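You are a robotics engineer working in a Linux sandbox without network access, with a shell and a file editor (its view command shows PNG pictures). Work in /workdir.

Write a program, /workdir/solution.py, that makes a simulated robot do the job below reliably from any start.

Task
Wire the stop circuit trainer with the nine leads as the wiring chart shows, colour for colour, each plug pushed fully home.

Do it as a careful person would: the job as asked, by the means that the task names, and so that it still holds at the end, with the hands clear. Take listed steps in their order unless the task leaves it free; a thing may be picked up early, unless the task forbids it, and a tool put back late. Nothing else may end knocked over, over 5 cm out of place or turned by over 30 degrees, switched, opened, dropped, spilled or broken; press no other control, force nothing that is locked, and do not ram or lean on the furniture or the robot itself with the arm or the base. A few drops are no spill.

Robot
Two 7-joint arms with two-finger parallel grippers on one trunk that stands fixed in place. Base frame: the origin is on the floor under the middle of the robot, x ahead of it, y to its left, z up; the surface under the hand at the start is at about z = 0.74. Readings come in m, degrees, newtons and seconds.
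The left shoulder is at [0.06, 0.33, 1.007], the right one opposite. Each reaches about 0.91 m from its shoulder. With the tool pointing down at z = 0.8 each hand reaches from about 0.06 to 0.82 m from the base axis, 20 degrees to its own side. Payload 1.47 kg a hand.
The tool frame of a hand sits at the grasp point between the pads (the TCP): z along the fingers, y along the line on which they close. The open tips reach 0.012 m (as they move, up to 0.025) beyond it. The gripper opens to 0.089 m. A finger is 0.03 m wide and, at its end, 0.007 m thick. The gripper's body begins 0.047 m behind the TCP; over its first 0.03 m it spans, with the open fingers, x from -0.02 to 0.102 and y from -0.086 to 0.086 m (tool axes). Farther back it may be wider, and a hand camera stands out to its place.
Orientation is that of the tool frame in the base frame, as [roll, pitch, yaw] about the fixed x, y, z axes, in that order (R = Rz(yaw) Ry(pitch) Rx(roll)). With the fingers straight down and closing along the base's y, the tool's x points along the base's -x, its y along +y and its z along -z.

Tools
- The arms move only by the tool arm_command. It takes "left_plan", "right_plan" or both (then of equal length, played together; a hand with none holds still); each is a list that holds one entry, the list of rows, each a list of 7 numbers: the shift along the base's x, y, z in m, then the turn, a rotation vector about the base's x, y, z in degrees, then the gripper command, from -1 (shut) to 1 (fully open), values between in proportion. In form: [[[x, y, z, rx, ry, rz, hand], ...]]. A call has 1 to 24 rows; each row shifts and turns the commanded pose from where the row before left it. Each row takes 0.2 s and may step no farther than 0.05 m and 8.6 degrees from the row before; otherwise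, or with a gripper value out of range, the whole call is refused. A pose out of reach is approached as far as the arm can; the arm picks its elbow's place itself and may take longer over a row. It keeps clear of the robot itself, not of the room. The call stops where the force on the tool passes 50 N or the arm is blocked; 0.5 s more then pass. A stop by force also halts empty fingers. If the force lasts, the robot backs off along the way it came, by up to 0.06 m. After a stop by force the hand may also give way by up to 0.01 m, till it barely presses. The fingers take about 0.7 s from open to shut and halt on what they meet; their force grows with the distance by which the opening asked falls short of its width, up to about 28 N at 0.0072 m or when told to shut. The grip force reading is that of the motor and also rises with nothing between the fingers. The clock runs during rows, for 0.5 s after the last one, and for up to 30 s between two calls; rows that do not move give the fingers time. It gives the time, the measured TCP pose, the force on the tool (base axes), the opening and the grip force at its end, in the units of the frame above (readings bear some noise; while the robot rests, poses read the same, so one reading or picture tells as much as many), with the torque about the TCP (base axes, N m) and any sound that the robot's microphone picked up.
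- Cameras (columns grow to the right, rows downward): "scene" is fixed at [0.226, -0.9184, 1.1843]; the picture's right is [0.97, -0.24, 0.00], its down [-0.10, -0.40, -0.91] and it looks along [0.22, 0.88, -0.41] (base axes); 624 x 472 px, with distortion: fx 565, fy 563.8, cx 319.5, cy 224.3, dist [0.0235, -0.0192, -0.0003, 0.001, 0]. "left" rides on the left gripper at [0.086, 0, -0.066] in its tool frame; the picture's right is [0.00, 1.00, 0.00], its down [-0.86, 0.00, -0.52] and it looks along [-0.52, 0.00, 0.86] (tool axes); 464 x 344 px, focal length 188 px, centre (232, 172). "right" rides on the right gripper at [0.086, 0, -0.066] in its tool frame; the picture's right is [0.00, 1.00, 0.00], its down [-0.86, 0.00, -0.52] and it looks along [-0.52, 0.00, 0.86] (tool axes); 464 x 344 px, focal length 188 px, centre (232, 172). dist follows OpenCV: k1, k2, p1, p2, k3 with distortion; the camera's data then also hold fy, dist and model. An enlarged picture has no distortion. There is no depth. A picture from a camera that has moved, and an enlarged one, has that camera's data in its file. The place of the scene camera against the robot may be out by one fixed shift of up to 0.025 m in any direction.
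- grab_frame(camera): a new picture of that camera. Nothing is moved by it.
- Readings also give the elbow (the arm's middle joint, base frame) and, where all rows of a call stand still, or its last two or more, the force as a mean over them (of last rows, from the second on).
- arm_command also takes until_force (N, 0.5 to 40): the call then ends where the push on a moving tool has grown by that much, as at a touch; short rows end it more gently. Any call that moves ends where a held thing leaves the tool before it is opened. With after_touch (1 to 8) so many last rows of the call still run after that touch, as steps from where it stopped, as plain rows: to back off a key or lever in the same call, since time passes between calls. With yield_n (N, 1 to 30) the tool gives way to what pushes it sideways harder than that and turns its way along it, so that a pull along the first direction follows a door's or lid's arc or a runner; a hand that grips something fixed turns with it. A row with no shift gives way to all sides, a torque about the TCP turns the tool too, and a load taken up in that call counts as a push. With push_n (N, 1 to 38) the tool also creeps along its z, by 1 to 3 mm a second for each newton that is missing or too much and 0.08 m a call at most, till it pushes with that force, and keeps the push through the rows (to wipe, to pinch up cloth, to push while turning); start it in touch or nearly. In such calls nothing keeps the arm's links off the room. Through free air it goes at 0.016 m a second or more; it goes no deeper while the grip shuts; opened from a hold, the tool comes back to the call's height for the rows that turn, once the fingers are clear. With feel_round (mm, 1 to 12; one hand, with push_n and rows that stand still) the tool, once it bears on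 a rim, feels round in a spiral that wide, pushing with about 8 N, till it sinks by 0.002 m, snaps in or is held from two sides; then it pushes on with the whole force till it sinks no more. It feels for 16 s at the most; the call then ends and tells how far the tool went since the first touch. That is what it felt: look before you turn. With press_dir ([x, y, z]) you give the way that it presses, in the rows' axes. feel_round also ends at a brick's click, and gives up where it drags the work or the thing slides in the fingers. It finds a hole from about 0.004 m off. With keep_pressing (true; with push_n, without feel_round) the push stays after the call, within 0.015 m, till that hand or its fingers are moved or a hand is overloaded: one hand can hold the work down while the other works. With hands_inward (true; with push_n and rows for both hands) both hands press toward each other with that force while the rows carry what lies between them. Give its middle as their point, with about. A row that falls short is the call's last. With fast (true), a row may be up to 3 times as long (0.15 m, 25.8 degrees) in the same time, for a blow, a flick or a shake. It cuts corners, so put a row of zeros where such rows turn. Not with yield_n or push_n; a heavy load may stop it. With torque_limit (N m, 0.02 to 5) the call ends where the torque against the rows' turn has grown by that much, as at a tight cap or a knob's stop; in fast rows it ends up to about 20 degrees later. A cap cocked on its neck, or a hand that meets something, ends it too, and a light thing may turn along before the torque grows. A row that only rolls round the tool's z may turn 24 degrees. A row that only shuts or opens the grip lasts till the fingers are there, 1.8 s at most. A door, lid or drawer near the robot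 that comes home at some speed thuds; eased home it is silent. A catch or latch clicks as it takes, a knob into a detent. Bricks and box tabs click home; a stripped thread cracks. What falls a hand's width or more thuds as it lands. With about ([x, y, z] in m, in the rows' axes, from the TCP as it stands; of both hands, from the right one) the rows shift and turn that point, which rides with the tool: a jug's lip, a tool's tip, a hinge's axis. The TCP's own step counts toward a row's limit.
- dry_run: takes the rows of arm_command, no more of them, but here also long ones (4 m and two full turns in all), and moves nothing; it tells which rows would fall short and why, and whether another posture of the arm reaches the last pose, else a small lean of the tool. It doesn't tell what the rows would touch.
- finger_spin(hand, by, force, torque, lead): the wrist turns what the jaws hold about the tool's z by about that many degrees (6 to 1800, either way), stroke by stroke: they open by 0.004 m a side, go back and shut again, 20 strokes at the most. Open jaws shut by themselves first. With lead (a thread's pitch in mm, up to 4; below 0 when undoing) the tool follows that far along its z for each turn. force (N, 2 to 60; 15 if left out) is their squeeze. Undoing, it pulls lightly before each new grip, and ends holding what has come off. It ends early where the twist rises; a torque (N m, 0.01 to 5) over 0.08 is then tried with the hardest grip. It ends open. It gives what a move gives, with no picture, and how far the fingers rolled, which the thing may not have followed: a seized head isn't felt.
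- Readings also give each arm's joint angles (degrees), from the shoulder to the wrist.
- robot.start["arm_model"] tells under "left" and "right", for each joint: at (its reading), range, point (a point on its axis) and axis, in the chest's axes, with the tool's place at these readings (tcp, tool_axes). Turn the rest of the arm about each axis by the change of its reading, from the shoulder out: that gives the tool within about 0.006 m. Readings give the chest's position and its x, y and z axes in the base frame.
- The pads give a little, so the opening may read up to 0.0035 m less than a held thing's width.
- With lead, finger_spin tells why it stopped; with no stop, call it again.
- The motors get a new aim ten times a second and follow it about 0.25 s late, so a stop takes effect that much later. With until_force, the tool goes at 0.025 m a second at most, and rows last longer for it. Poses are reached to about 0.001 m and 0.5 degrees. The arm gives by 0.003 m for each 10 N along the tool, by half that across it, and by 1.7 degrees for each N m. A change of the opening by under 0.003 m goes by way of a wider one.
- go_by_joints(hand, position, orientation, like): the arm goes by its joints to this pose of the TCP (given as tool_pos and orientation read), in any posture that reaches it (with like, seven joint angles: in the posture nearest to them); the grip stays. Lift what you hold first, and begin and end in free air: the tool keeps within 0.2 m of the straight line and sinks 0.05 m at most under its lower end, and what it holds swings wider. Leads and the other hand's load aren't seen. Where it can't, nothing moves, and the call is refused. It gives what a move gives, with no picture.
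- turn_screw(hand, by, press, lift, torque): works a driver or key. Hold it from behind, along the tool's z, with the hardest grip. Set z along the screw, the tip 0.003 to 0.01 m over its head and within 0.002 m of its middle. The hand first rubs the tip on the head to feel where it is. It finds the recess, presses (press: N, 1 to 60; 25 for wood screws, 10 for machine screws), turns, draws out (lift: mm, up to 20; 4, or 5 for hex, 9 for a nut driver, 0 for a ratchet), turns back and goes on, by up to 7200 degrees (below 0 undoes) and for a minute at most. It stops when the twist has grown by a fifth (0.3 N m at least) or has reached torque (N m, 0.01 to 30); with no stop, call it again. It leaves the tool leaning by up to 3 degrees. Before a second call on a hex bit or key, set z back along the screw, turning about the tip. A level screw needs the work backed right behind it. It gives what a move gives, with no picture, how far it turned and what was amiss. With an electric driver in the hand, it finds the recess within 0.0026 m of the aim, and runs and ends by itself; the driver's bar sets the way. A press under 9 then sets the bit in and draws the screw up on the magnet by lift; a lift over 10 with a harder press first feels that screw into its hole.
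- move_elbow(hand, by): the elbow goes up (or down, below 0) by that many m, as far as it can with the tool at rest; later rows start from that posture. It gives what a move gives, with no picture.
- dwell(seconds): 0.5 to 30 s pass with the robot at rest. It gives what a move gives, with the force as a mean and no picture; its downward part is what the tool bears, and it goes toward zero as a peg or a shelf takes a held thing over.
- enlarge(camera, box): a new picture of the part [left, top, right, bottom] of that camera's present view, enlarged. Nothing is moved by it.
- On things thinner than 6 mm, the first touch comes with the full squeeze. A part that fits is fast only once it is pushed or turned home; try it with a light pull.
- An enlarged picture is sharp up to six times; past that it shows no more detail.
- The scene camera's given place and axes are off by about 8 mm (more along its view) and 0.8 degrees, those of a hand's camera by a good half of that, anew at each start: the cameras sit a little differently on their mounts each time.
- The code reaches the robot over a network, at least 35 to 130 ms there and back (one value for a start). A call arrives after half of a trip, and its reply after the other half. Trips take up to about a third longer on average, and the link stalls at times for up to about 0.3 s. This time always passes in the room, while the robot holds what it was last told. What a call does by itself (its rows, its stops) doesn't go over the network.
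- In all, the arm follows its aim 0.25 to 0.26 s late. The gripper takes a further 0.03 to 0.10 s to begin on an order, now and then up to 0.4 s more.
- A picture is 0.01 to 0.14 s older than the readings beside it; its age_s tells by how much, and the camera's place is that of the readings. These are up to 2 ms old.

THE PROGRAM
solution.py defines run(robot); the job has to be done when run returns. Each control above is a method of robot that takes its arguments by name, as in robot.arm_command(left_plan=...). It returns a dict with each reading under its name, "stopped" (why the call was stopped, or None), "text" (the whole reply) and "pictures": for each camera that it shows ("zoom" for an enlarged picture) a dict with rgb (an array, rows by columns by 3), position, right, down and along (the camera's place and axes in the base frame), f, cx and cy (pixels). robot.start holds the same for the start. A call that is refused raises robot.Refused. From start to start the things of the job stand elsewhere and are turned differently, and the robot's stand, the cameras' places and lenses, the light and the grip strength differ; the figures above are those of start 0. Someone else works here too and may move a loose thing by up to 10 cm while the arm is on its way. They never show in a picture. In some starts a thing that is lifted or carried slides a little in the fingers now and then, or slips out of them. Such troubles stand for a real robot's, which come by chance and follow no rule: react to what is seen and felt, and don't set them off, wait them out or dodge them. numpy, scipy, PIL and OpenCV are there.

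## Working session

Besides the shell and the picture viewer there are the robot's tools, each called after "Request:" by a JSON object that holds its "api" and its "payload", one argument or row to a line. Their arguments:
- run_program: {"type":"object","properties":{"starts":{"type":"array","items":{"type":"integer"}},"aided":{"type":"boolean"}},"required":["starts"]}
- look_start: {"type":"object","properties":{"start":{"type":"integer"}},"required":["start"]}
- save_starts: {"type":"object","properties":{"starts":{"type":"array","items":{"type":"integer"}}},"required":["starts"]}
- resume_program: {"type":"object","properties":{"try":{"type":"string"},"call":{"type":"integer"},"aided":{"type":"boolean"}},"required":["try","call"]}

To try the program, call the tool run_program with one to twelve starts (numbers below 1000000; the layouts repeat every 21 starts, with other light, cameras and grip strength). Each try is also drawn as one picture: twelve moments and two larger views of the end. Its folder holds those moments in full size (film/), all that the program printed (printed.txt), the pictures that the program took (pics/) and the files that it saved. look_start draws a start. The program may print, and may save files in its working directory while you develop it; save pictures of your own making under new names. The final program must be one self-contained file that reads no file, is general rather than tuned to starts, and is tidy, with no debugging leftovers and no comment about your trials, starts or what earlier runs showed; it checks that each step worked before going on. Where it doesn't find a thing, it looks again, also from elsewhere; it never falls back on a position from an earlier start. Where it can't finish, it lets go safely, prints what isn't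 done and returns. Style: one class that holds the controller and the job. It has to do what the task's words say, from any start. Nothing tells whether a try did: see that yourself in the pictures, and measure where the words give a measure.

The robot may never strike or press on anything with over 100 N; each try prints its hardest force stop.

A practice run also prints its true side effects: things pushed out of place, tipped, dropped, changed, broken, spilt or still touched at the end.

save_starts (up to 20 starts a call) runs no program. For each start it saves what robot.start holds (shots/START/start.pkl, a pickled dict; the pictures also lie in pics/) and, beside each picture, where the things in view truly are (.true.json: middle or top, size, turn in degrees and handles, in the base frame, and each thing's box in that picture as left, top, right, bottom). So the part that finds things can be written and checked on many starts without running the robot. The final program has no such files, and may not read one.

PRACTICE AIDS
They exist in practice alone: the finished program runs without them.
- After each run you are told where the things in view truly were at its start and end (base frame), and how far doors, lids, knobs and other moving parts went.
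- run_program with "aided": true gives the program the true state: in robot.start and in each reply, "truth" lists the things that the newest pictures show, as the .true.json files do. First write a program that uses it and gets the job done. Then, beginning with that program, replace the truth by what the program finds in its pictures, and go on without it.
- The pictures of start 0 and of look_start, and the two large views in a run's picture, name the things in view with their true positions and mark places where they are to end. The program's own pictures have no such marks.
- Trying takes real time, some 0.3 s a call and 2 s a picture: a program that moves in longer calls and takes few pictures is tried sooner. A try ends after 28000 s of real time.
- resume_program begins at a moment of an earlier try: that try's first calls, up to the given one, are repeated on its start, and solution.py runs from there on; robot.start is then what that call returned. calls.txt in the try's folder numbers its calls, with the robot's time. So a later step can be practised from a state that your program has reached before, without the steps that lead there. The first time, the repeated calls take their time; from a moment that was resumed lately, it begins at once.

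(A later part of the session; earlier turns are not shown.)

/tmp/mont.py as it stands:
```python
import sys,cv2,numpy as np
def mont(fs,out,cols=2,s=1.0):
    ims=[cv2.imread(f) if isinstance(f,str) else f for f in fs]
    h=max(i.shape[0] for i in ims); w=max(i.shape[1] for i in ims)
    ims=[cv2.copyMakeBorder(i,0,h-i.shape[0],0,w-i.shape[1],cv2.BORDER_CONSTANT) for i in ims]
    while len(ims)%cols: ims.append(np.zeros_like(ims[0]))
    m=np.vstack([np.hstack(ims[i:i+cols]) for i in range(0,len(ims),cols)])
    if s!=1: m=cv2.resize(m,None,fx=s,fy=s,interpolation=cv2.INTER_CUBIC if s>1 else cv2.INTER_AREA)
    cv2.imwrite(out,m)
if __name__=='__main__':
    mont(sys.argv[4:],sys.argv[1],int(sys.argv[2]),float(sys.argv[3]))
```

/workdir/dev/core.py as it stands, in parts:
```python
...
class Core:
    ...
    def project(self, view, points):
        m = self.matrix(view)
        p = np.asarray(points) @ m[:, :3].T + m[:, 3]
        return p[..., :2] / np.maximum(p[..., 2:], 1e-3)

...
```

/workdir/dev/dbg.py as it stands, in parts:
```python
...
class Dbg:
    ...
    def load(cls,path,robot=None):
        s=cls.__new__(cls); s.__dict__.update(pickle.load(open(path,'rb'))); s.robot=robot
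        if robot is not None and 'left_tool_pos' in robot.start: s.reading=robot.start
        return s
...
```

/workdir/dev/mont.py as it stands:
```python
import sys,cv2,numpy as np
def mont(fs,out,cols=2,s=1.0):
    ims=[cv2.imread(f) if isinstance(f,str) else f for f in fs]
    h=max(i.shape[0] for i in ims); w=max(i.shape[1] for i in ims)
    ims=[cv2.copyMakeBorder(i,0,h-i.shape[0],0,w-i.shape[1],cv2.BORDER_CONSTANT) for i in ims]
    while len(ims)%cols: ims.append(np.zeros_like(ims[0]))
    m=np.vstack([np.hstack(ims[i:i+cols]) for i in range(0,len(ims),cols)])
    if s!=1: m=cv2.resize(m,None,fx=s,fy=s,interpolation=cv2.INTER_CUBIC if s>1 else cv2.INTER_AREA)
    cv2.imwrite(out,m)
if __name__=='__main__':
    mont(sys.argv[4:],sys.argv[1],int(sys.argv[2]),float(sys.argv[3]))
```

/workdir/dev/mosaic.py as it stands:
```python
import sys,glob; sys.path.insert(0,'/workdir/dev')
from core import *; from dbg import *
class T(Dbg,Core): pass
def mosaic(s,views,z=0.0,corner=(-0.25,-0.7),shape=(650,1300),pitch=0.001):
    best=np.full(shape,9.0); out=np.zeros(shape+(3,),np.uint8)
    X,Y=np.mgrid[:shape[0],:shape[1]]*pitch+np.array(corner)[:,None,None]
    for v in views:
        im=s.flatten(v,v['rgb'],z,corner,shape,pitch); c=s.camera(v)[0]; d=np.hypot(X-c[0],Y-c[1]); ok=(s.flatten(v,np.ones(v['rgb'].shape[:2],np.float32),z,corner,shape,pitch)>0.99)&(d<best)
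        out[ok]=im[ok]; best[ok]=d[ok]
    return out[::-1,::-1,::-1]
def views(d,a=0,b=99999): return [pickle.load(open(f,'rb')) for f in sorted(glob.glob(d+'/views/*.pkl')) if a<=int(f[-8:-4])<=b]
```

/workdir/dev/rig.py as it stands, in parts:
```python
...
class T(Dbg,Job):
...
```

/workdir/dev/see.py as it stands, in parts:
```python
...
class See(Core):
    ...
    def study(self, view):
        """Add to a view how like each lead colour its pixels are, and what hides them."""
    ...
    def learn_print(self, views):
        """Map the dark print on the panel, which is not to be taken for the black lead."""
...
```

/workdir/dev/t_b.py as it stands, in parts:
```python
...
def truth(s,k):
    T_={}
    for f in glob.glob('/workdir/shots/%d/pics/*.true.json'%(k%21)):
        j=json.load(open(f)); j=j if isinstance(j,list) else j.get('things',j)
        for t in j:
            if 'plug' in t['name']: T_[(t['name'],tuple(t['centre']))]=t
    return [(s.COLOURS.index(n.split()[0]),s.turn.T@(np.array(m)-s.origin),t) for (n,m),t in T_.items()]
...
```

View /workdir/pics/a.png

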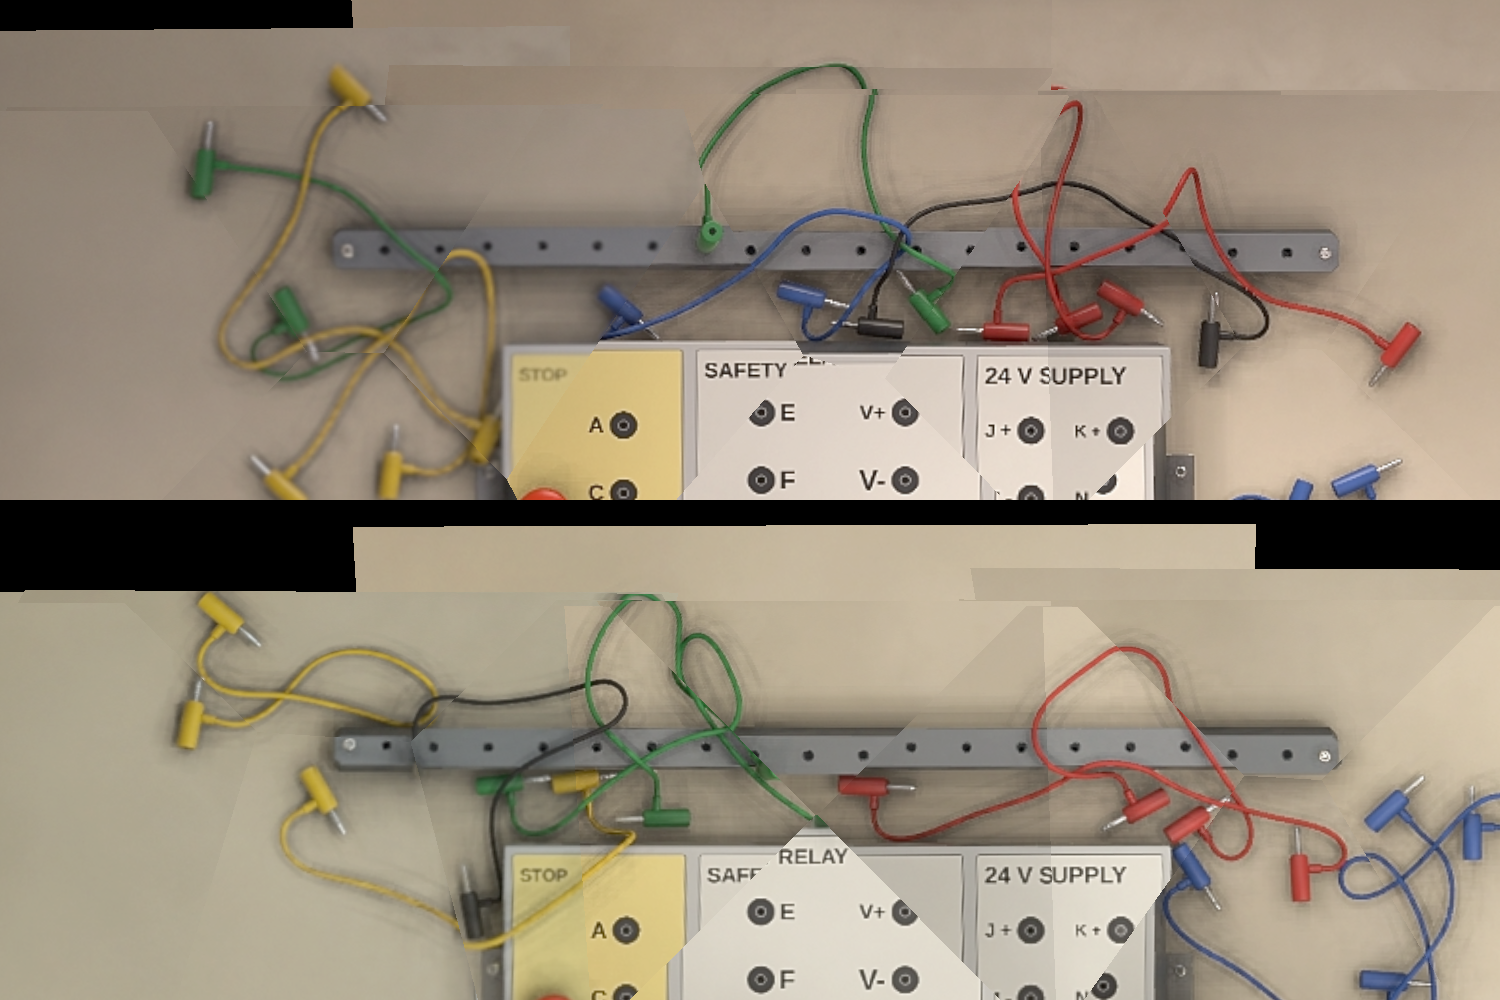

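```bash
cd /workdir
cd dev; cat > t_l.py <<'E'
# crops round black plugs: rgb | black like
from rig import *
import glob,json,t_b
from mosaic import views
from mont import mont
def sets():
    for k in (0,1,2,4,5,7):
        d='/workdir/runs/025_start%d'%k; s=T.load(sorted(glob.glob(d+'/step*.pkl'))[0]); yield k,s,[v for v in views(d,s.ncalls+1,s.ncalls+36) if v['hand']!='scene'][:12]
    for k in (3,6,8,9,11,14,15):
        s,V=t_b.load(k,'008'); s.__class__=T; s.learn_print(views('/workdir/runs/008_start%d'%k,0,20)); yield k,s,V
if __name__=='__main__':
  ims=[]
  for k,s,V in sets():
    P=[m for c,m,t in t_b.truth(s,k) if c==4]
    if not P: continue
    p=np.mean(P,0); v=min(V,key=lambda v:np.abs(s.project(v,p)-(232,172)).max()); s.study(v); u=s.project(v,p).astype(int).clip((110,75),(354,269))
    crop=lambda im:im[u[1]-75:u[1]+75,u[0]-110:u[0]+110]
    l=(v['like'][4]*255).astype(np.uint8); l=np.dstack([l,l*~v['murky'],l*~v['murky']]); l[...,1]|=(v['like'][:4].max(0)>0.5)*np.uint8(70)
    ims+=[crop((255*(v['rgb'][...,::-1]/255.)**0.75).astype(np.uint8)),crop(l)]
  mont(ims,'/workdir/pics/a.png',4,1.5)
E
rm -f ../pics/a.png; python t_l.py
```

```text
(no output)
```

View /workdir/pics/a.png

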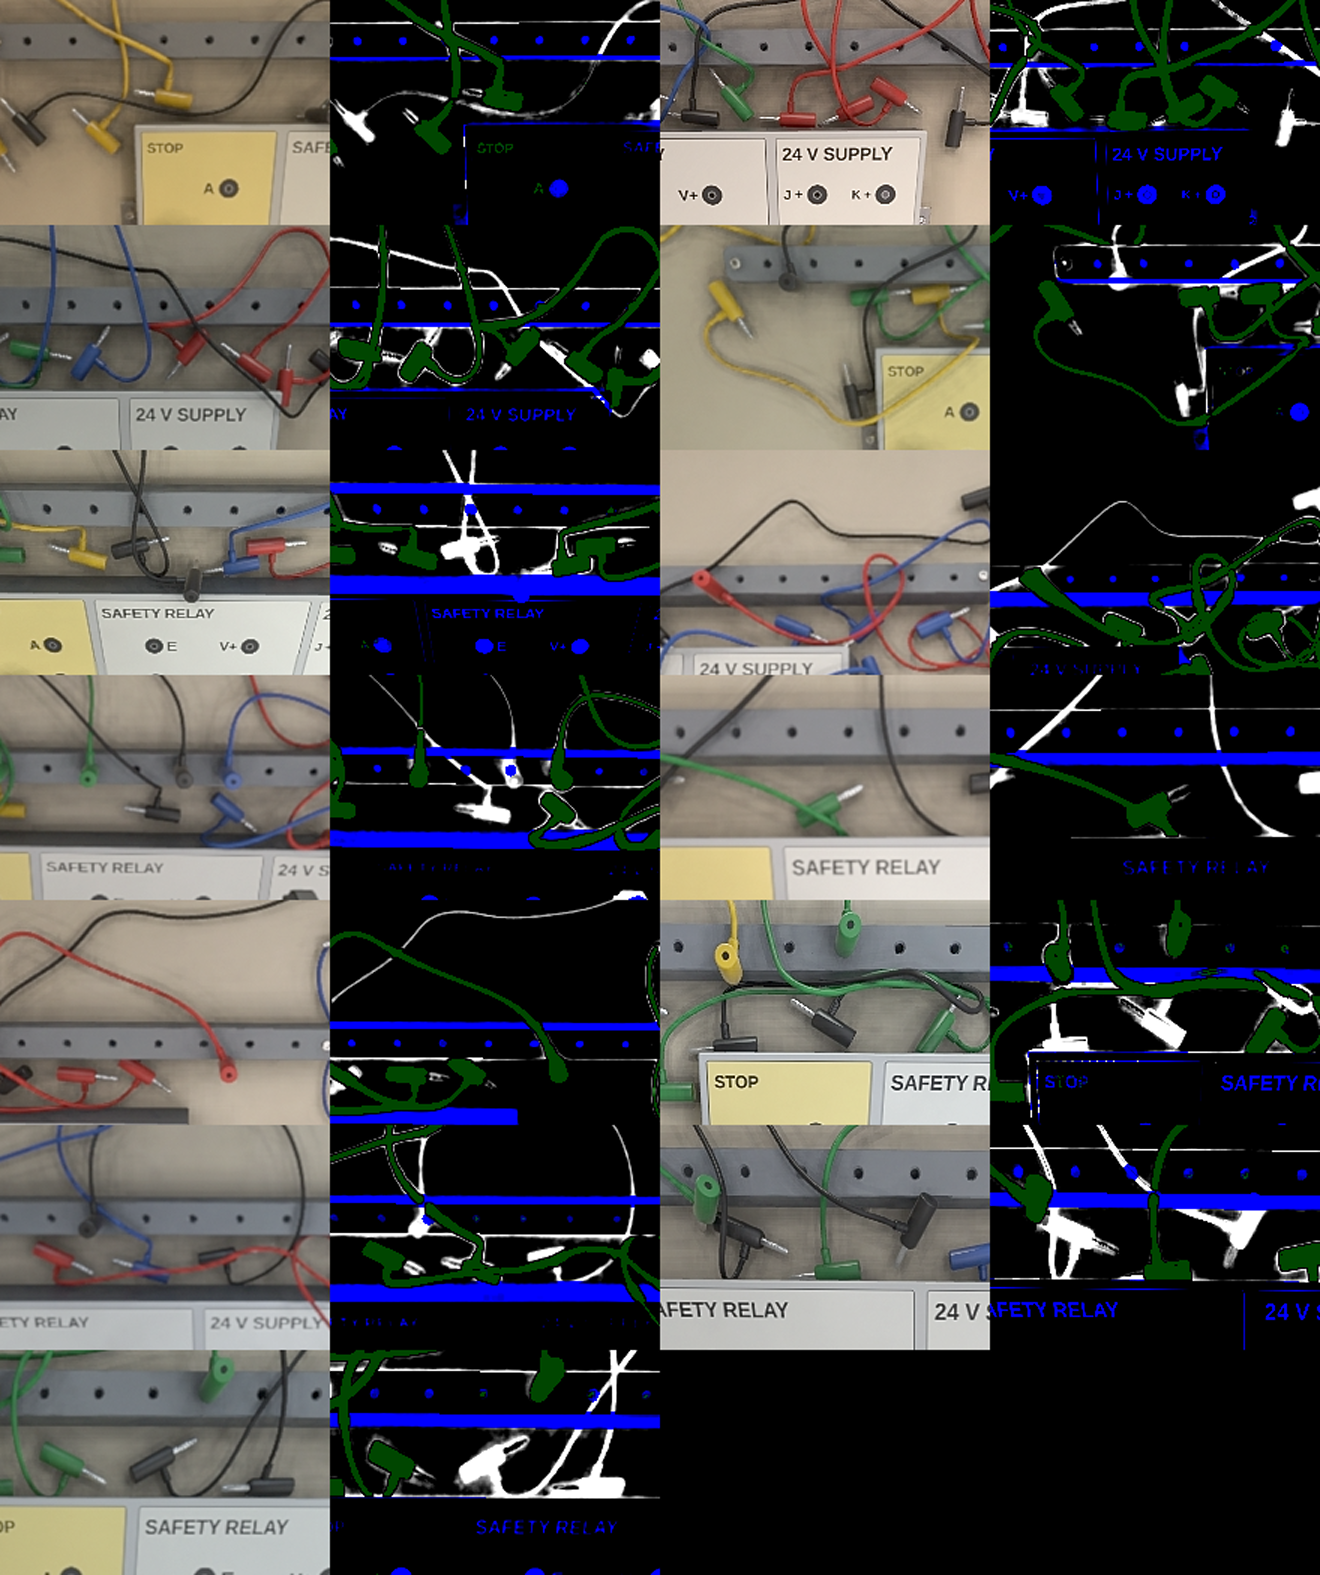

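```bash
cd /workdir; wc -l dev/*.py; cat solution.py
```

```text
   493 dev/core.py
    43 dev/dbg.py
    31 dev/ex.py
     9 dev/geo.py
   765 dev/job.py
    27 dev/kin.py
    11 dev/mont.py
    11 dev/mosaic.py
    34 dev/rig.py
   393 dev/see.py
     9 dev/show.py
     6 dev/t_a.py
    28 dev/t_b.py
    14 dev/t_c.py
    20 dev/t_d.py
    12 dev/t_e.py
     8 dev/t_f.py
     9 dev/t_g.py
    13 dev/t_h.py
    18 dev/t_i.py
     8 dev/t_j.py
     9 dev/t_k.py
    20 dev/t_l.py
     7 dev/t_p.py
    29 dev/vis.py
  2027 total
import sys; sys.path.insert(0,'/workdir/dev')
from rig import *
def run(robot):
    go(robot,14)
```

```bash
cd /workdir; cat dev/core.py
```

```text
import cv2
import numpy as np
from scipy import ndimage, optimize
from scipy.spatial.transform import Rotation

cv2.setNumThreads(1)


class Core:
    HANDS = ("left", "right")
    SOCKETS = {
        "A": (0, 90), "C": (-40, 90), "B": (-80, 90), "D": (-120, 90),
        "E": (0, 0), "F": (-40, 0), "G": (-80, 0), "H": (-120, 0),
        "V+": (0, -85), "V-": (-40, -85), "IN": (-80, -85), "OUT": (-120, -85),
        "J": (0, -170), "M": (-40, -170), "P": (-120, -170),
        "K": (0, -225), "N": (-40, -225), "R": (-120, -225)}
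    FACE = 0.0347
    RING = 0.00825
    WALL = 0.55
    EYE = np.array([0.0862, 0.0, -0.0658])
    EYE_AXES = np.array([[0, 1, 0], [-0.8558, 0, -0.5173], [-0.5173, 0, 0.8558]])
    SPAN = 0.089

    def __init__(self, robot):
        self.robot = robot
        self.reading = robot.start
        self.model = robot.start["arm_model"]
        self.chest = np.array(robot.start["chest position"]), np.array(robot.start["chest axes"]).T
        self.sockets = {n: np.array([x / 1000, y / 1000, self.FACE]) for n, (x, y) in self.SOCKETS.items()}
        self.mount = {h: np.zeros(9) for h in self.HANDS}
        self.bias = {h: np.zeros(3) for h in self.HANDS}
        self.opening = {h: self.SPAN for h in self.HANDS}
        self.aim = {h: self.measured(h) for h in self.HANDS}
        self.wall, self.working = np.inf, None
        self.set_frame([0.0, 0.0, 0.74, 0.0])

    def note(self, *words):
        pass

    # ------------------------------------------------------------ frames and poses

    @staticmethod
    def unit(v):
        v = np.asarray(v, float)
        return v / (np.linalg.norm(v, axis=-1, keepdims=True) + 1e-12)

    @staticmethod
    def heading(yaw):
        return np.stack([np.cos(np.radians(yaw)), np.sin(np.radians(yaw)), np.zeros_like(yaw, float)], -1)

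    @staticmethod
    def bearing(v):
        v = np.asarray(v)
        return np.degrees(np.arctan2(v[..., 1], v[..., 0]))

    @staticmethod
    def wrap(angle):
        return (angle + 180) % 360 - 180

    @staticmethod
    def axes(pose):
        """Tool axes of a pose (x, y, z, yaw of the camera's side, its lift, roll)."""
        angles = np.asarray(pose, float)[..., 3:] * [1, -1, 1] + [0, 0, 180]
        return Rotation.from_euler("ZYX", angles, degrees=True).as_matrix()

    def set_frame(self, frame):
        """Work in the bench's frame: on the table under socket E, x toward the chart."""
        self.frame = np.array(frame, float)
        self.origin, self.turn = self.frame[:3], Rotation.from_euler("z", frame[3]).as_matrix()
        place, turn = self.turn.T @ (self.chest[0] - self.origin), self.turn.T @ self.chest[1]
        self.arms = {}
        for hand, m in self.model.items():
            axis = self.unit(m["axis"]) @ turn.T
            skew = np.array([np.cross(np.eye(3), a) for a in axis])
            self.arms[hand] = dict(
                at=np.radians(m["at"]), range=np.radians(m["range"]), point=np.array(m["point"]) @ turn.T + place,
                axis=axis, skew=skew, skew2=skew @ skew, tcp=turn @ m["tcp"] + place,
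                tool=turn @ np.array(m["tool_axes"]).T)

    def measured(self, hand):
        turn = Rotation.from_euler("xyz", self.reading[hand + "_orientation"], degrees=True)
        return np.array(self.reading[hand + "_tool_pos"], float), turn.as_matrix()

    def to_pose(self, hand, place, turn):
        yaw, tilt, roll = Rotation.from_matrix(self.turn.T @ turn).as_euler("ZYX", degrees=True)
        return np.r_[self.turn.T @ (place + self.bias[hand] - self.origin), yaw, -tilt, self.wrap(roll - 180)]

    def pose(self, hand):
        return self.to_pose(hand, *self.measured(hand))

    def aimed(self, hand):
        return self.to_pose(hand, *self.aim[hand])

    def joints(self, hand):
        return np.radians(self.reading[hand + "_joint angles"])

    def width(self, hand):
        return self.reading[hand + "_grip_width"]

    def force(self, hand):
        return self.turn.T @ self.reading[hand + "_wrist_force"]

    def other(self, hand):
        return self.HANDS[1 - self.HANDS.index(hand)]

    # ------------------------------------------------------------ kinematics

    def forward(self, hand, q):
        arm, n = self.arms[hand], len(q)
        turn, shift = np.broadcast_to(np.eye(3), (n, 3, 3)), np.zeros((n, 3))
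        points, axes = np.empty((n, 7, 3)), np.empty((n, 7, 3))
        d = (q - arm["at"])[..., None, None]
        steps = np.eye(3) + np.sin(d) * arm["skew"] + (1 - np.cos(d)) * arm["skew2"]
        for j in range(7):
            points[:, j], axes[:, j] = turn @ arm["point"][j] + shift, turn @ arm["axis"][j]
            turn = turn @ steps[:, j]
            shift = points[:, j] - turn @ arm["point"][j]
        return turn @ arm["tcp"] + shift, turn @ arm["tool"], points, axes

    def inverse(self, hand, place, turn, q, rounds, weight=np.ones(7)):
        """Least-motion steps toward the poses, as the arm's own controller takes them."""
        low, high = self.arms[hand]["range"].T
        for k in range(rounds + 1):
            p, r, points, axes = self.forward(hand, q)
            miss = np.hstack([place - p, np.cross(r, turn, axis=1).sum(2) / 2])
            if k == rounds:
                return q, np.linalg.norm(miss, axis=1) + (3 - (r * turn).sum((1, 2)) > 0.5)
            jac = np.concatenate([np.cross(axes, p[:, None] - points), axes], 2) * weight[:, None]
            step = weight * (jac @ np.linalg.solve(jac.swapaxes(1, 2) @ jac + 1e-4 * np.eye(6), miss[..., None]))[..., 0]
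            q = np.clip(q + step / np.maximum(1, np.abs(step).max(1, keepdims=True) / 0.4), low, high)

    def balls(self, hand, q):
        """The arm and the gripper's body as balls: centres (n, m, 3) and radii."""
        tcp, tool, p, a = self.forward(hand, q)
        side = a[:, 3] * 0.06 * np.sign(np.cross(p[:, 3] - p[:, 1], p[:, 5] - p[:, 3]) * a[:, 3]).sum(1, keepdims=True).clip(-1, 1)
        mix = lambda i, j, t: p[:, i] * (1 - t) + p[:, j] * t
        parts = [(mix(1, 3, 0.5), 0.065), (p[:, 3], 0.06), (p[:, 3] + side, 0.06), (p[:, 3] - side, 0.05),
                 (mix(3, 5, 0.33), 0.085), (mix(3, 5, 0.66), 0.07), (p[:, 5], 0.085), (p[:, 6], 0.055)]
        parts += [(tcp + tool @ c, r) for c, r in (
            ((0, 0, -0.12), 0.05), ((0, 0.03, -0.07), 0.03), ((0, -0.03, -0.07), 0.03), ((0.088, 0, -0.075), 0.026))]
        return np.stack([c for c, _ in parts], 1), np.array([r for _, r in parts])

    def room_gap(self, points):
        """Distance of points from the table, the wall and the chart."""
        x, y, z = np.moveaxis(points, -1, 0)
        return np.minimum(np.minimum(z, self.wall - y), self.chart_gap(points))

    def chart_gap(self, points):
        if not np.isfinite(self.wall):
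            return np.full(points.shape[:-1], np.inf)
        return (0.30 - points[..., 0]) * 0.9 + points[..., 2] * 0.42

    def strain(self, hand, q, beside=True):
        """How awkward postures are; 1 and more is not to be used."""
        low, high = self.arms[hand]["range"].T
        centres, radii = self.balls(hand, q)
        gap = (self.room_gap(centres) - radii).min(1)
        if beside:
            theirs, sizes = self.balls(self.other(hand), self.joints(self.other(hand))[None])
            apart = np.linalg.norm(centres[:, :, None] - theirs[0], axis=3) - radii[:, None] - sizes
            gap = np.minimum(gap, apart.min((1, 2)) - 0.02)
        slack = np.degrees(np.minimum(q - low, high - q))
        worst = np.stack([(0.035 - gap) / 0.03, (45 - slack[:, [0, 1, 2, 4, 6]].min(1)) / 30,
                          (20 - slack[:, 3]) / 12, (22 - np.degrees(q[:, 5])) / 14, (55 - np.degrees(q[:, 3])) / 20])
        return worst.max(0).clip(0)

    def follow(self, hand, q, paths, beside=True):
        """Play paths (n, k, 6) from postures q; gives the last postures and the worst strain."""
        worst = np.zeros(len(paths))
        for a, b in zip(paths.swapaxes(0, 1)[:-1], paths.swapaxes(0, 1)[1:]):
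            n = int(np.ceil(max(np.abs(b - a)[:, :3].max() / 0.06, np.abs(b - a)[:, 3:].max() / 15, 1)))
            for k in range(1, n + 1):
                pose = a + (b - a) * k / n
                q, miss = self.inverse(hand, pose[:, :3], self.axes(pose), q, 3)
                worst = np.maximum(worst, self.strain(hand, q, beside) + 9 * (miss > 0.004))
        return q, worst

    def plan(self, hand, paths, beside=True):
        """For each path (n, k, 6) the posture to begin it in that is least awkward all along, and its strain."""
        arm, swings = self.arms[hand], np.radians([0, -25, 25, -55, 55])
        many, swing = np.repeat(paths, len(swings), 0), np.tile(swings, len(paths))
        first = many[:, 0]
        q = np.zeros((len(many), 7)) + np.radians([0, 5, 0, 120, 0, 55, 0])
        q[:, 0] = (np.radians(self.bearing(first[:, :3] - arm["point"][0])) + self.frame[3]) * arm["axis"][0, 2]
        _, tool, _, axes = self.forward(hand, q)
        q[:, 6] = np.radians(self.wrap(first[:, 3] - self.bearing(tool[:, :, 0])) * np.sign(axes[:, 6, 2])).clip(-2.8, 2.8)
        q[:, 0], q[:, 2] = q[:, 0] - swing, swing
        q, miss = self.inverse(hand, first[:, :3], self.axes(first), q, 14, np.array([1.0, 1, 0, 1, 1, 1, 1]))
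        strain = np.maximum(self.strain(hand, q, beside) + 9 * (miss > 0.002), self.follow(hand, q, many, beside)[1])
        best = (strain + 0.15 * np.abs(swing)).reshape(len(paths), -1).argmin(1) + len(swings) * np.arange(len(paths))
        return q[best], strain[best]

    def postures(self, hand, poses, beside=True):
        return self.plan(hand, np.array(poses, float).reshape(-1, 1, 6), beside)

    def unwound(self, hand, poses):
        """The present aim and the poses, each with its yaw taken the short way from the one before."""
        path = np.vstack([self.aimed(hand), np.reshape(poses, (-1, 6))])
        path[:, 3] = np.unwrap(path[:, 3], period=360)
        return path

    def foresee(self, hand, poses):
        """The posture in which straight moves through the poses would end, and whether they are safe."""
        now = self.joints(hand)[None]
        (q,), (strain,) = self.follow(hand, now, self.unwound(hand, poses)[None])
        return q, strain < max(1, self.strain(hand, now)[0] + 0.1)

    # ------------------------------------------------------------ motion

    def command(self, hand, rows, **options):
        """Play rows, and keep track of the pose that the arm now aims for; false if they were cut short."""
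        self.reading = self.robot.arm_command(**{hand + "_plan": [rows]}, **options)
        (place, turn), (now, turned) = self.aim[hand], self.measured(hand)
        places = np.cumsum([place] + [row[:3] for row in rows], 0)
        if self.reading["stopped"] or "out of reach" in self.reading["text"] or "push_n" in options:
            line = np.linspace(places[:-1], places[1:], 30).reshape(-1, 3)
            nearest = line[np.linalg.norm(line - now, axis=1).argmin()]
            self.aim[hand] = nearest if "row's line" in self.reading["text"] else now, turned
            return False
        for row in rows:
            turn = Rotation.from_rotvec(row[3:6], degrees=True).as_matrix() @ turn
        trust = 0.15 * (not any(rows[-1][:6]) and np.linalg.norm(self.force(hand)) < 2.5)
        turn = Rotation.from_rotvec(trust * Rotation.from_matrix(turned @ turn.T).as_rotvec()).as_matrix() @ turn
        self.aim[hand] = places[-1] + trust * (now - places[-1]), turn
        return True

    def move(self, hand, poses=(), opening=None, step=0.045, turn=8.0, rest=0, **options):
        """Straight moves through the poses; false if they were cut short."""
        if opening is not None:
            self.opening[hand] = opening
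        grip = float(np.clip(2 * self.opening[hand] / self.SPAN - 1, -1, 1))
        path, rows = self.unwound(hand, poses), []
        for last, pose in zip(path, path[1:]):
            n = int(np.ceil(max(np.linalg.norm((pose - last)[:3]) / step, np.linalg.norm((pose - last)[3:]) / turn, 1)))
            turns = Rotation.from_matrix(self.turn @ self.axes(np.linspace(last, pose, n + 1)))
            for spin in (turns[1:] * turns[:-1].inv()).as_rotvec(degrees=True):
                scale = min(1.0, 8.55 / (np.linalg.norm(spin) + 1e-9))
                rows.append([*(self.turn @ (pose - last)[:3] / n).tolist(), *(spin * scale).tolist(), grip])
        rows += [[0.0] * 6 + [grip]] * (rest or not rows)
        return all(self.command(hand, rows[k:k + 24], **options) for k in range(0, len(rows), 24))

    def travel(self, hand, poses, **options):
        """A move that is checked against the arm's limits and the room first."""
        return self.foresee(hand, poses)[1] and self.move(hand, poses, **options)

    def jump(self, hand, q):
        """Go by the joints to a posture."""
        (place,), (turn,), _, _ = self.forward(hand, q[None])
        place, turn = self.turn @ place + self.origin - self.bias[hand], self.turn @ turn
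        try:
            self.reading = self.robot.go_by_joints(
                hand=hand, position=place.tolist(), like=np.degrees(q).tolist(),
                orientation=Rotation.from_matrix(turn).as_euler("xyz", degrees=True).tolist())
        except self.robot.Refused as refusal:
            self.note("jump refused", refusal, np.degrees([self.joints(hand), q]).round())
            return False
        stopped = self.reading["stopped"]
        self.aim[hand] = self.measured(hand) if stopped else (place, turn)
        return not stopped

    def glide(self, hand, q, sag):
        """Go by the joints to a posture in legs that keep the tool within sag of a straight line."""
        between = np.linspace(self.joints(hand), q, 13)
        places, turns, _, _ = self.forward(hand, between)
        line = np.linspace(places[0], places[-1], 13)
        between = self.inverse(hand, line, turns, between, 8)[0]
        for legs in (1, 2, 3, 4, 6):
            stops = between[::12 // legs]
            way = np.linspace(stops[:-1], stops[1:], 12 // legs, endpoint=False).swapaxes(0, 1).reshape(-1, 7)
            off, strain = self.forward(hand, way)[0] - line[:-1], self.strain(hand, way)
            if np.abs(off).max() < sag and off[:, 2].min() > -0.02 and strain.max() < max(1.2, strain[0] + 0.1):
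                if all(self.jump(hand, stop) for stop in stops[1:]):
                    return True
                if self.reading["stopped"] or np.abs(self.joints(hand) - stops[0]).max() > 0.1:
                    break
        return False

    def reach(self, hand, pose, q=None, sag=0.12, step=0.045):
        """Bring the hand through free air to a pose, in a good posture."""
        if q is None:
            (q,), (strain,) = self.postures(hand, pose)
            if strain >= 1:
                return False
        end, safe = self.foresee(hand, pose)
        if not safe or np.abs(end - q).max() > 0.3:
            if not self.glide(hand, q, sag):
                middle = self.forward(hand, (self.joints(hand) + q)[None] / 2)
                shoulder = self.arms[hand]["point"][0]
                away = self.unit((middle[0][0] - shoulder) * [1, 1, 0])
                self.note("roundabout")
                (via,), (strain,) = self.postures(hand, np.r_[(shoulder + 0.42 * away)[:2], 0.32, self.bearing(middle[1][0, :, 0]), 0, 0])
                if sag > 0.1 and strain < 1 and self.glide(hand, via, sag):
                    self.glide(hand, q, sag)
        return self.travel(hand, pose, step=step, rest=1)

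    # ------------------------------------------------------------ cameras

    def eye_pose(self, eye, yaw, tilt):
        """The pose that puts the camera at eye."""
        pose = np.array([0, 0, 0, yaw, tilt, 0], float)
        pose[:3] = eye - self.axes(pose) @ self.EYE
        return pose

    def camera(self, view):
        """Place and axes (rows: right, down, along) of a view's camera, as calibrated."""
        axes, mount = np.array([view["right"], view["down"], view["along"]]), self.mount[view["hand"]]
        place = view["position"] + mount[:3] @ axes + mount[6:]
        return self.turn.T @ (place - self.origin), Rotation.from_rotvec(mount[3:6]).as_matrix() @ axes @ self.turn

    def matrix(self, view):
        place, axes = self.camera(view)
        lens = np.array([[view["f"], 0, view["cx"] - 0.5], [0, view["f"], view["cy"] - 0.5], [0, 0, 1]])
        return lens @ np.c_[axes, -axes @ place]

    def project(self, view, points):
        m = self.matrix(view)
        p = np.asarray(points) @ m[:, :3].T + m[:, 3]
        return p[..., :2] / np.maximum(p[..., 2:], 1e-3)

    def picture(self, hand, box):
        """An enlarged picture of a part of the hand camera's view."""
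        view = dict(self.robot.enlarge(camera=hand, box=[int(round(b)) for b in box])["pictures"]["zoom"])
        view.update(hand=hand, tool=self.measured(hand), width=self.width(hand))
        return view

    def look(self, hand, point, span):
        """A picture about span wide of what lies round the point."""
        lens, pose = self.lens[hand], self.pose(hand)
        seen = self.EYE_AXES @ ((point - pose[:3]) @ self.axes(pose) - self.EYE) - self.mount[hand][:3]
        size = 2 * np.array([lens["cx"], lens["cy"]])
        half = size / 2 * np.clip(lens["f"] * span / seen[2] / size[0], 1 / 6, 1)
        middle = np.clip(size / 2 + lens["f"] * seen[:2] / seen[2], half, size - half)
        return self.picture(hand, np.r_[middle - half, middle + half])

    def flatten(self, view, image, z, corner, shape, pitch):
        """What the view shows of a level plane; rows run along x and columns along y."""
        plane = np.array([[0, pitch, corner[0]], [pitch, 0, corner[1]], [0, 0, z], [0, 0, 1]])
        return cv2.warpPerspective(image, self.matrix(view) @ plane, (shape[1], shape[0]),
                                   flags=cv2.INTER_LINEAR | cv2.WARP_INVERSE_MAP)

    @staticmethod
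    def sample(image, pixels):
        flat = pixels.reshape(-1, 2)
        values = ndimage.map_coordinates(image, [flat[:, 1], flat[:, 0]], output=np.float32, order=1, cval=np.nan)
        return values.reshape(pixels.shape[:-1])

    # ------------------------------------------------------------ the trainer

    def find_trainer(self, views):
        """Match the pattern of sockets to the dark rings in the views, and set the frame by it."""
        pitch, corner, shape = 0.002, np.array([0.1, -0.7]), (330, 700)
        offsets = np.array(list(self.sockets.values()))[:, :2]
        radius = np.hypot(*np.mgrid[-8:9, -8:9]) * pitch
        inner, outer = (np.exp(-((radius - r) / 0.0015) ** 2) for r in (0.005, 0.0115))
        rings = np.zeros(shape, np.float32)
        for view in views:
            grey = self.flatten(view, view["rgb"][..., 1].astype(np.float32), self.FACE, corner, shape, pitch)
            dark, light = (cv2.filter2D(grey, -1, k / k.sum()) for k in (inner, outer))
            dullest = cv2.erode(cv2.blur(grey, (2, 2)), (np.abs(radius - 0.012) < 0.001).astype(np.uint8))
            rings = np.maximum(rings, np.clip((light - dark) / (light + 20), 0, 0.4) * (dullest > 0.3 * light))
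        rings = cv2.GaussianBlur(cv2.dilate(rings, np.ones((3, 3))), (0, 0), 1)
        padded, best = np.pad(rings, 150), (0,)
        for yaw in np.radians(np.arange(-40, 40.1, 1.25)):
            cells = np.round(offsets @ [[np.cos(yaw), np.sin(yaw)], [-np.sin(yaw), np.cos(yaw)]] / pitch).astype(int) + 150
            score = sum(padded[i:i + shape[0], j:j + shape[1]] for i, j in cells) / len(cells)
            if score.max() > best[0]:
                best = score.max(), corner + pitch * np.array(np.unravel_index(score.argmax(), shape)), yaw
        self.note("trainer", best)
        if best[0] < 0.2:
            return False
        self.set_frame([*best[1], self.origin[2], best[2]])
        return True

    def ring(self, view, centre, search):
        """The pixel at the middle of the socket's ring that lies near centre, or None."""
        grey = view["rgb"][..., 1]
        spokes = self.heading(np.arange(0, 360, 11.25))
        if search:
            grid = np.mgrid[-search:search:21j, -search:search:21j, 0:1].reshape(3, -1).T + centre
            dark, light = (self.sample(grey, self.project(view, grid[:, None] + r * spokes[::2]))
                           for r in (self.RING - 0.002, self.RING + 0.0015))
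            centre = grid[np.argmax(np.nan_to_num(np.sort(light - dark, 1)[:, :12].mean(1)))]
        radii = self.RING + np.linspace(-0.0024, 0.0018, 29)
        for _ in range(2):
            profile = self.sample(grey, self.project(view, centre + spokes[:, None] * radii[:, None]))
            if np.isnan(profile).any():
                return None
            dark, light = np.median(profile[:, 0]), np.median(profile[:, -1])
            clean = (profile[:, -1] > 0.8 * light) & (profile[:, 0] < dark + 0.25 * (light - dark))
            if clean.sum() < 24 or dark > 0.6 * light:
                return None
            edge = radii[-1] - np.trapezoid(((profile - dark) / (light - dark)).clip(0, 1), radii)
            fit = np.linalg.lstsq(np.c_[spokes[:, :2], np.ones(len(spokes))][clean], edge[clean], rcond=None)[0]
            centre = centre + [fit[0], fit[1], 0]
        return self.project(view, centre)

    def calibrate(self, views, search):
        """Fit the cameras' mounts and the bench's frame to the sockets that the views show."""
        places = np.array(list(self.sockets.values()))
        found = [[(p, self.ring(v, p, search)) for p in places] for v in views]
        found = [(v, np.array([p for p, u in f if u is not None]), np.array([u for _, u in f if u is not None]))
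                 for v, f in zip(views, found) if sum(u is not None for _, u in f) >= 3]
        frame = self.frame.copy()

        def misses(x):
            self.mount = dict(zip(self.HANDS, x[:18].reshape(2, 9)))
            self.origin, self.turn = frame[:3] + x[18:21], Rotation.from_euler("z", frame[3] + x[21]).as_matrix()
            seen = [(self.project(v, p) - u).ravel() * np.linalg.norm(p[0] - self.camera(v)[0]) / v["f"] for v, p, u in found]
            return np.concatenate(seen + [x[:18] * np.tile([0.03] * 3 + [0.015] * 3 + [0.1] * 3, 2)]) * 1000

        fit = optimize.least_squares(misses, np.r_[self.mount["left"], self.mount["right"], np.zeros(4)],
                                     loss="soft_l1", f_scale=0.2, x_scale=0.01)
        error = np.median(np.abs(misses(fit.x)[:-18])) if found else np.inf
        self.set_frame(frame + fit.x[18:])
        for hand in self.HANDS:
            shifts = [v["position"] - v["tool"][1] @ self.EYE - v["tool"][0] for v in views if v["hand"] == hand]
            self.bias[hand] = self.mount[hand][6:] + np.mean(shifts or [np.zeros(3)], 0)
        self.note("calibrated", [len(p) for _, p, _ in found], error, self.frame, self.mount, self.bias)
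        return error < 0.4, [v for v, _, _ in found]

    def park(self, hand):
        """Hold the hand high on its own side, out of the other's way."""
        shoulder = self.arms[hand]["point"][0]
        outward = 1 if hand == "left" else -1
        for swing in (35, 15, 0, -15, -30, -45):
            yaw = outward * swing - np.degrees(self.frame[3])
            pose = np.r_[shoulder[:2] + 0.36 * self.heading(yaw)[:2], 0.42, yaw, 0, 0]
            (q,), (strain,) = self.postures(hand, pose, False)
            if strain < 0.5:
                break
        if np.linalg.norm(self.pose(hand)[:3] - pose[:3]) > 0.02:
            self.reach(hand, pose, q)

    def engage(self, hand):
        """Make room for this hand's work."""
        if self.working != hand:
            self.park(self.other(hand))
            self.working = hand

    def viewpoints(self, hand, centre, span):
        """Poses from which the hand's camera sees a place from four sides, with their postures."""
        height = centre[2] + np.clip(0.16 + 0.32 * span, 0.22, 0.33)
        ring = 0.42 * (height - centre[2]) * np.array([(0, 1, 0), (1, 0, 0), (0, -1, 0), (-1, 0, 0)])
        inward = self.unit((self.arms[hand]["point"][0] - centre) * [1, 1, 0])
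        poses = []
        for offset in ring:
            for shift in (0, 0.05, 0.1, -0.05, -0.1):
                eye = np.r_[centre[:2], height] + offset + shift * inward
                poses.append(self.eye_pose(eye, 0, 12 - np.degrees(np.arctan2(eye[0] - centre[0], height - centre[2]))))
        q, strain = self.postures(hand, np.array(poses), False)
        best = (strain.reshape(4, 5).clip(0.6) + 0.05 * np.arange(5)).argmin(1) + 5 * np.arange(4)
        return [(poses[k], q[k]) for k in best if strain[k] < 1]

    def inspect(self, hand, centre, span):
        """Pictures of a place from several sides."""
        self.engage(hand)
        if self.opening[hand] < self.SPAN:
            self.move(hand, opening=self.SPAN)
        stops, views = self.viewpoints(hand, centre, span), []
        first = int(np.argmin([np.abs(pose - self.pose(hand))[:3].sum() for pose, _ in stops] or [0]))
        for pose, q in stops[first:] + stops[:first]:
            if self.reach(hand, pose, q):
                views.append(self.look(hand, centre, span))
        return views

    def set_up(self):
        """Find the trainer, then calibrate both hand cameras on its sockets; gives the pictures taken."""
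        self.lens = {h: self.robot.start["pictures"][h] for h in self.HANDS}
        views = [dict(self.lens[h], hand=h) for h in self.HANDS]
        for y in (None, self.pose("right")[1], -0.4, -0.15):
            if y is not None and self.reach("right", self.eye_pose([0.36, y, 0.42], 0, 22)):
                views.append(self.picture("right", (0, 0, 464, 344)))
            if self.find_trainer(views):
                break
        else:
            return []
        self.wall, views = self.WALL, []
        middle = np.array([-0.06, -0.07, self.FACE])
        for hand, side in zip(self.HANDS, (0.1, -0.2)):
            self.engage(hand)
            towards = self.bearing(middle - self.arms[hand]["point"][0])
            for yaw, tilt, far in ((-110, -18, 0.27), (-55, 25, 0.22), (55, 5, 0.2), (110, -18, 0.27)):
                pose = np.array([0, 0, 0, towards + yaw, tilt, 0])
                sight = self.axes(pose) @ [-0.3, 0, 0.954]
                pose = self.eye_pose(middle - far * sight, pose[3], tilt)
                if pose[2] > 0.09 and self.reach(hand, pose):
                    views.append(self.look(hand, middle, 0.36))
            for x, y, z, tilt in ((-0.12, 0.12, 0.2, 10), (0.04, 0.0, 0.2, 10), (-0.12, -0.12, 0.2, 10), (-0.2, 0.0, 0.3, 10)):
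                if self.reach(hand, self.eye_pose(middle + [x + 0.06, y + side / 2 + 0.035, z], 0, tilt)):
                    views.append(self.look(hand, middle, 0.36))
            self.calibrate(views, 0.012)
        good, views = self.calibrate(views, 0.003)
        return views if good else []
```

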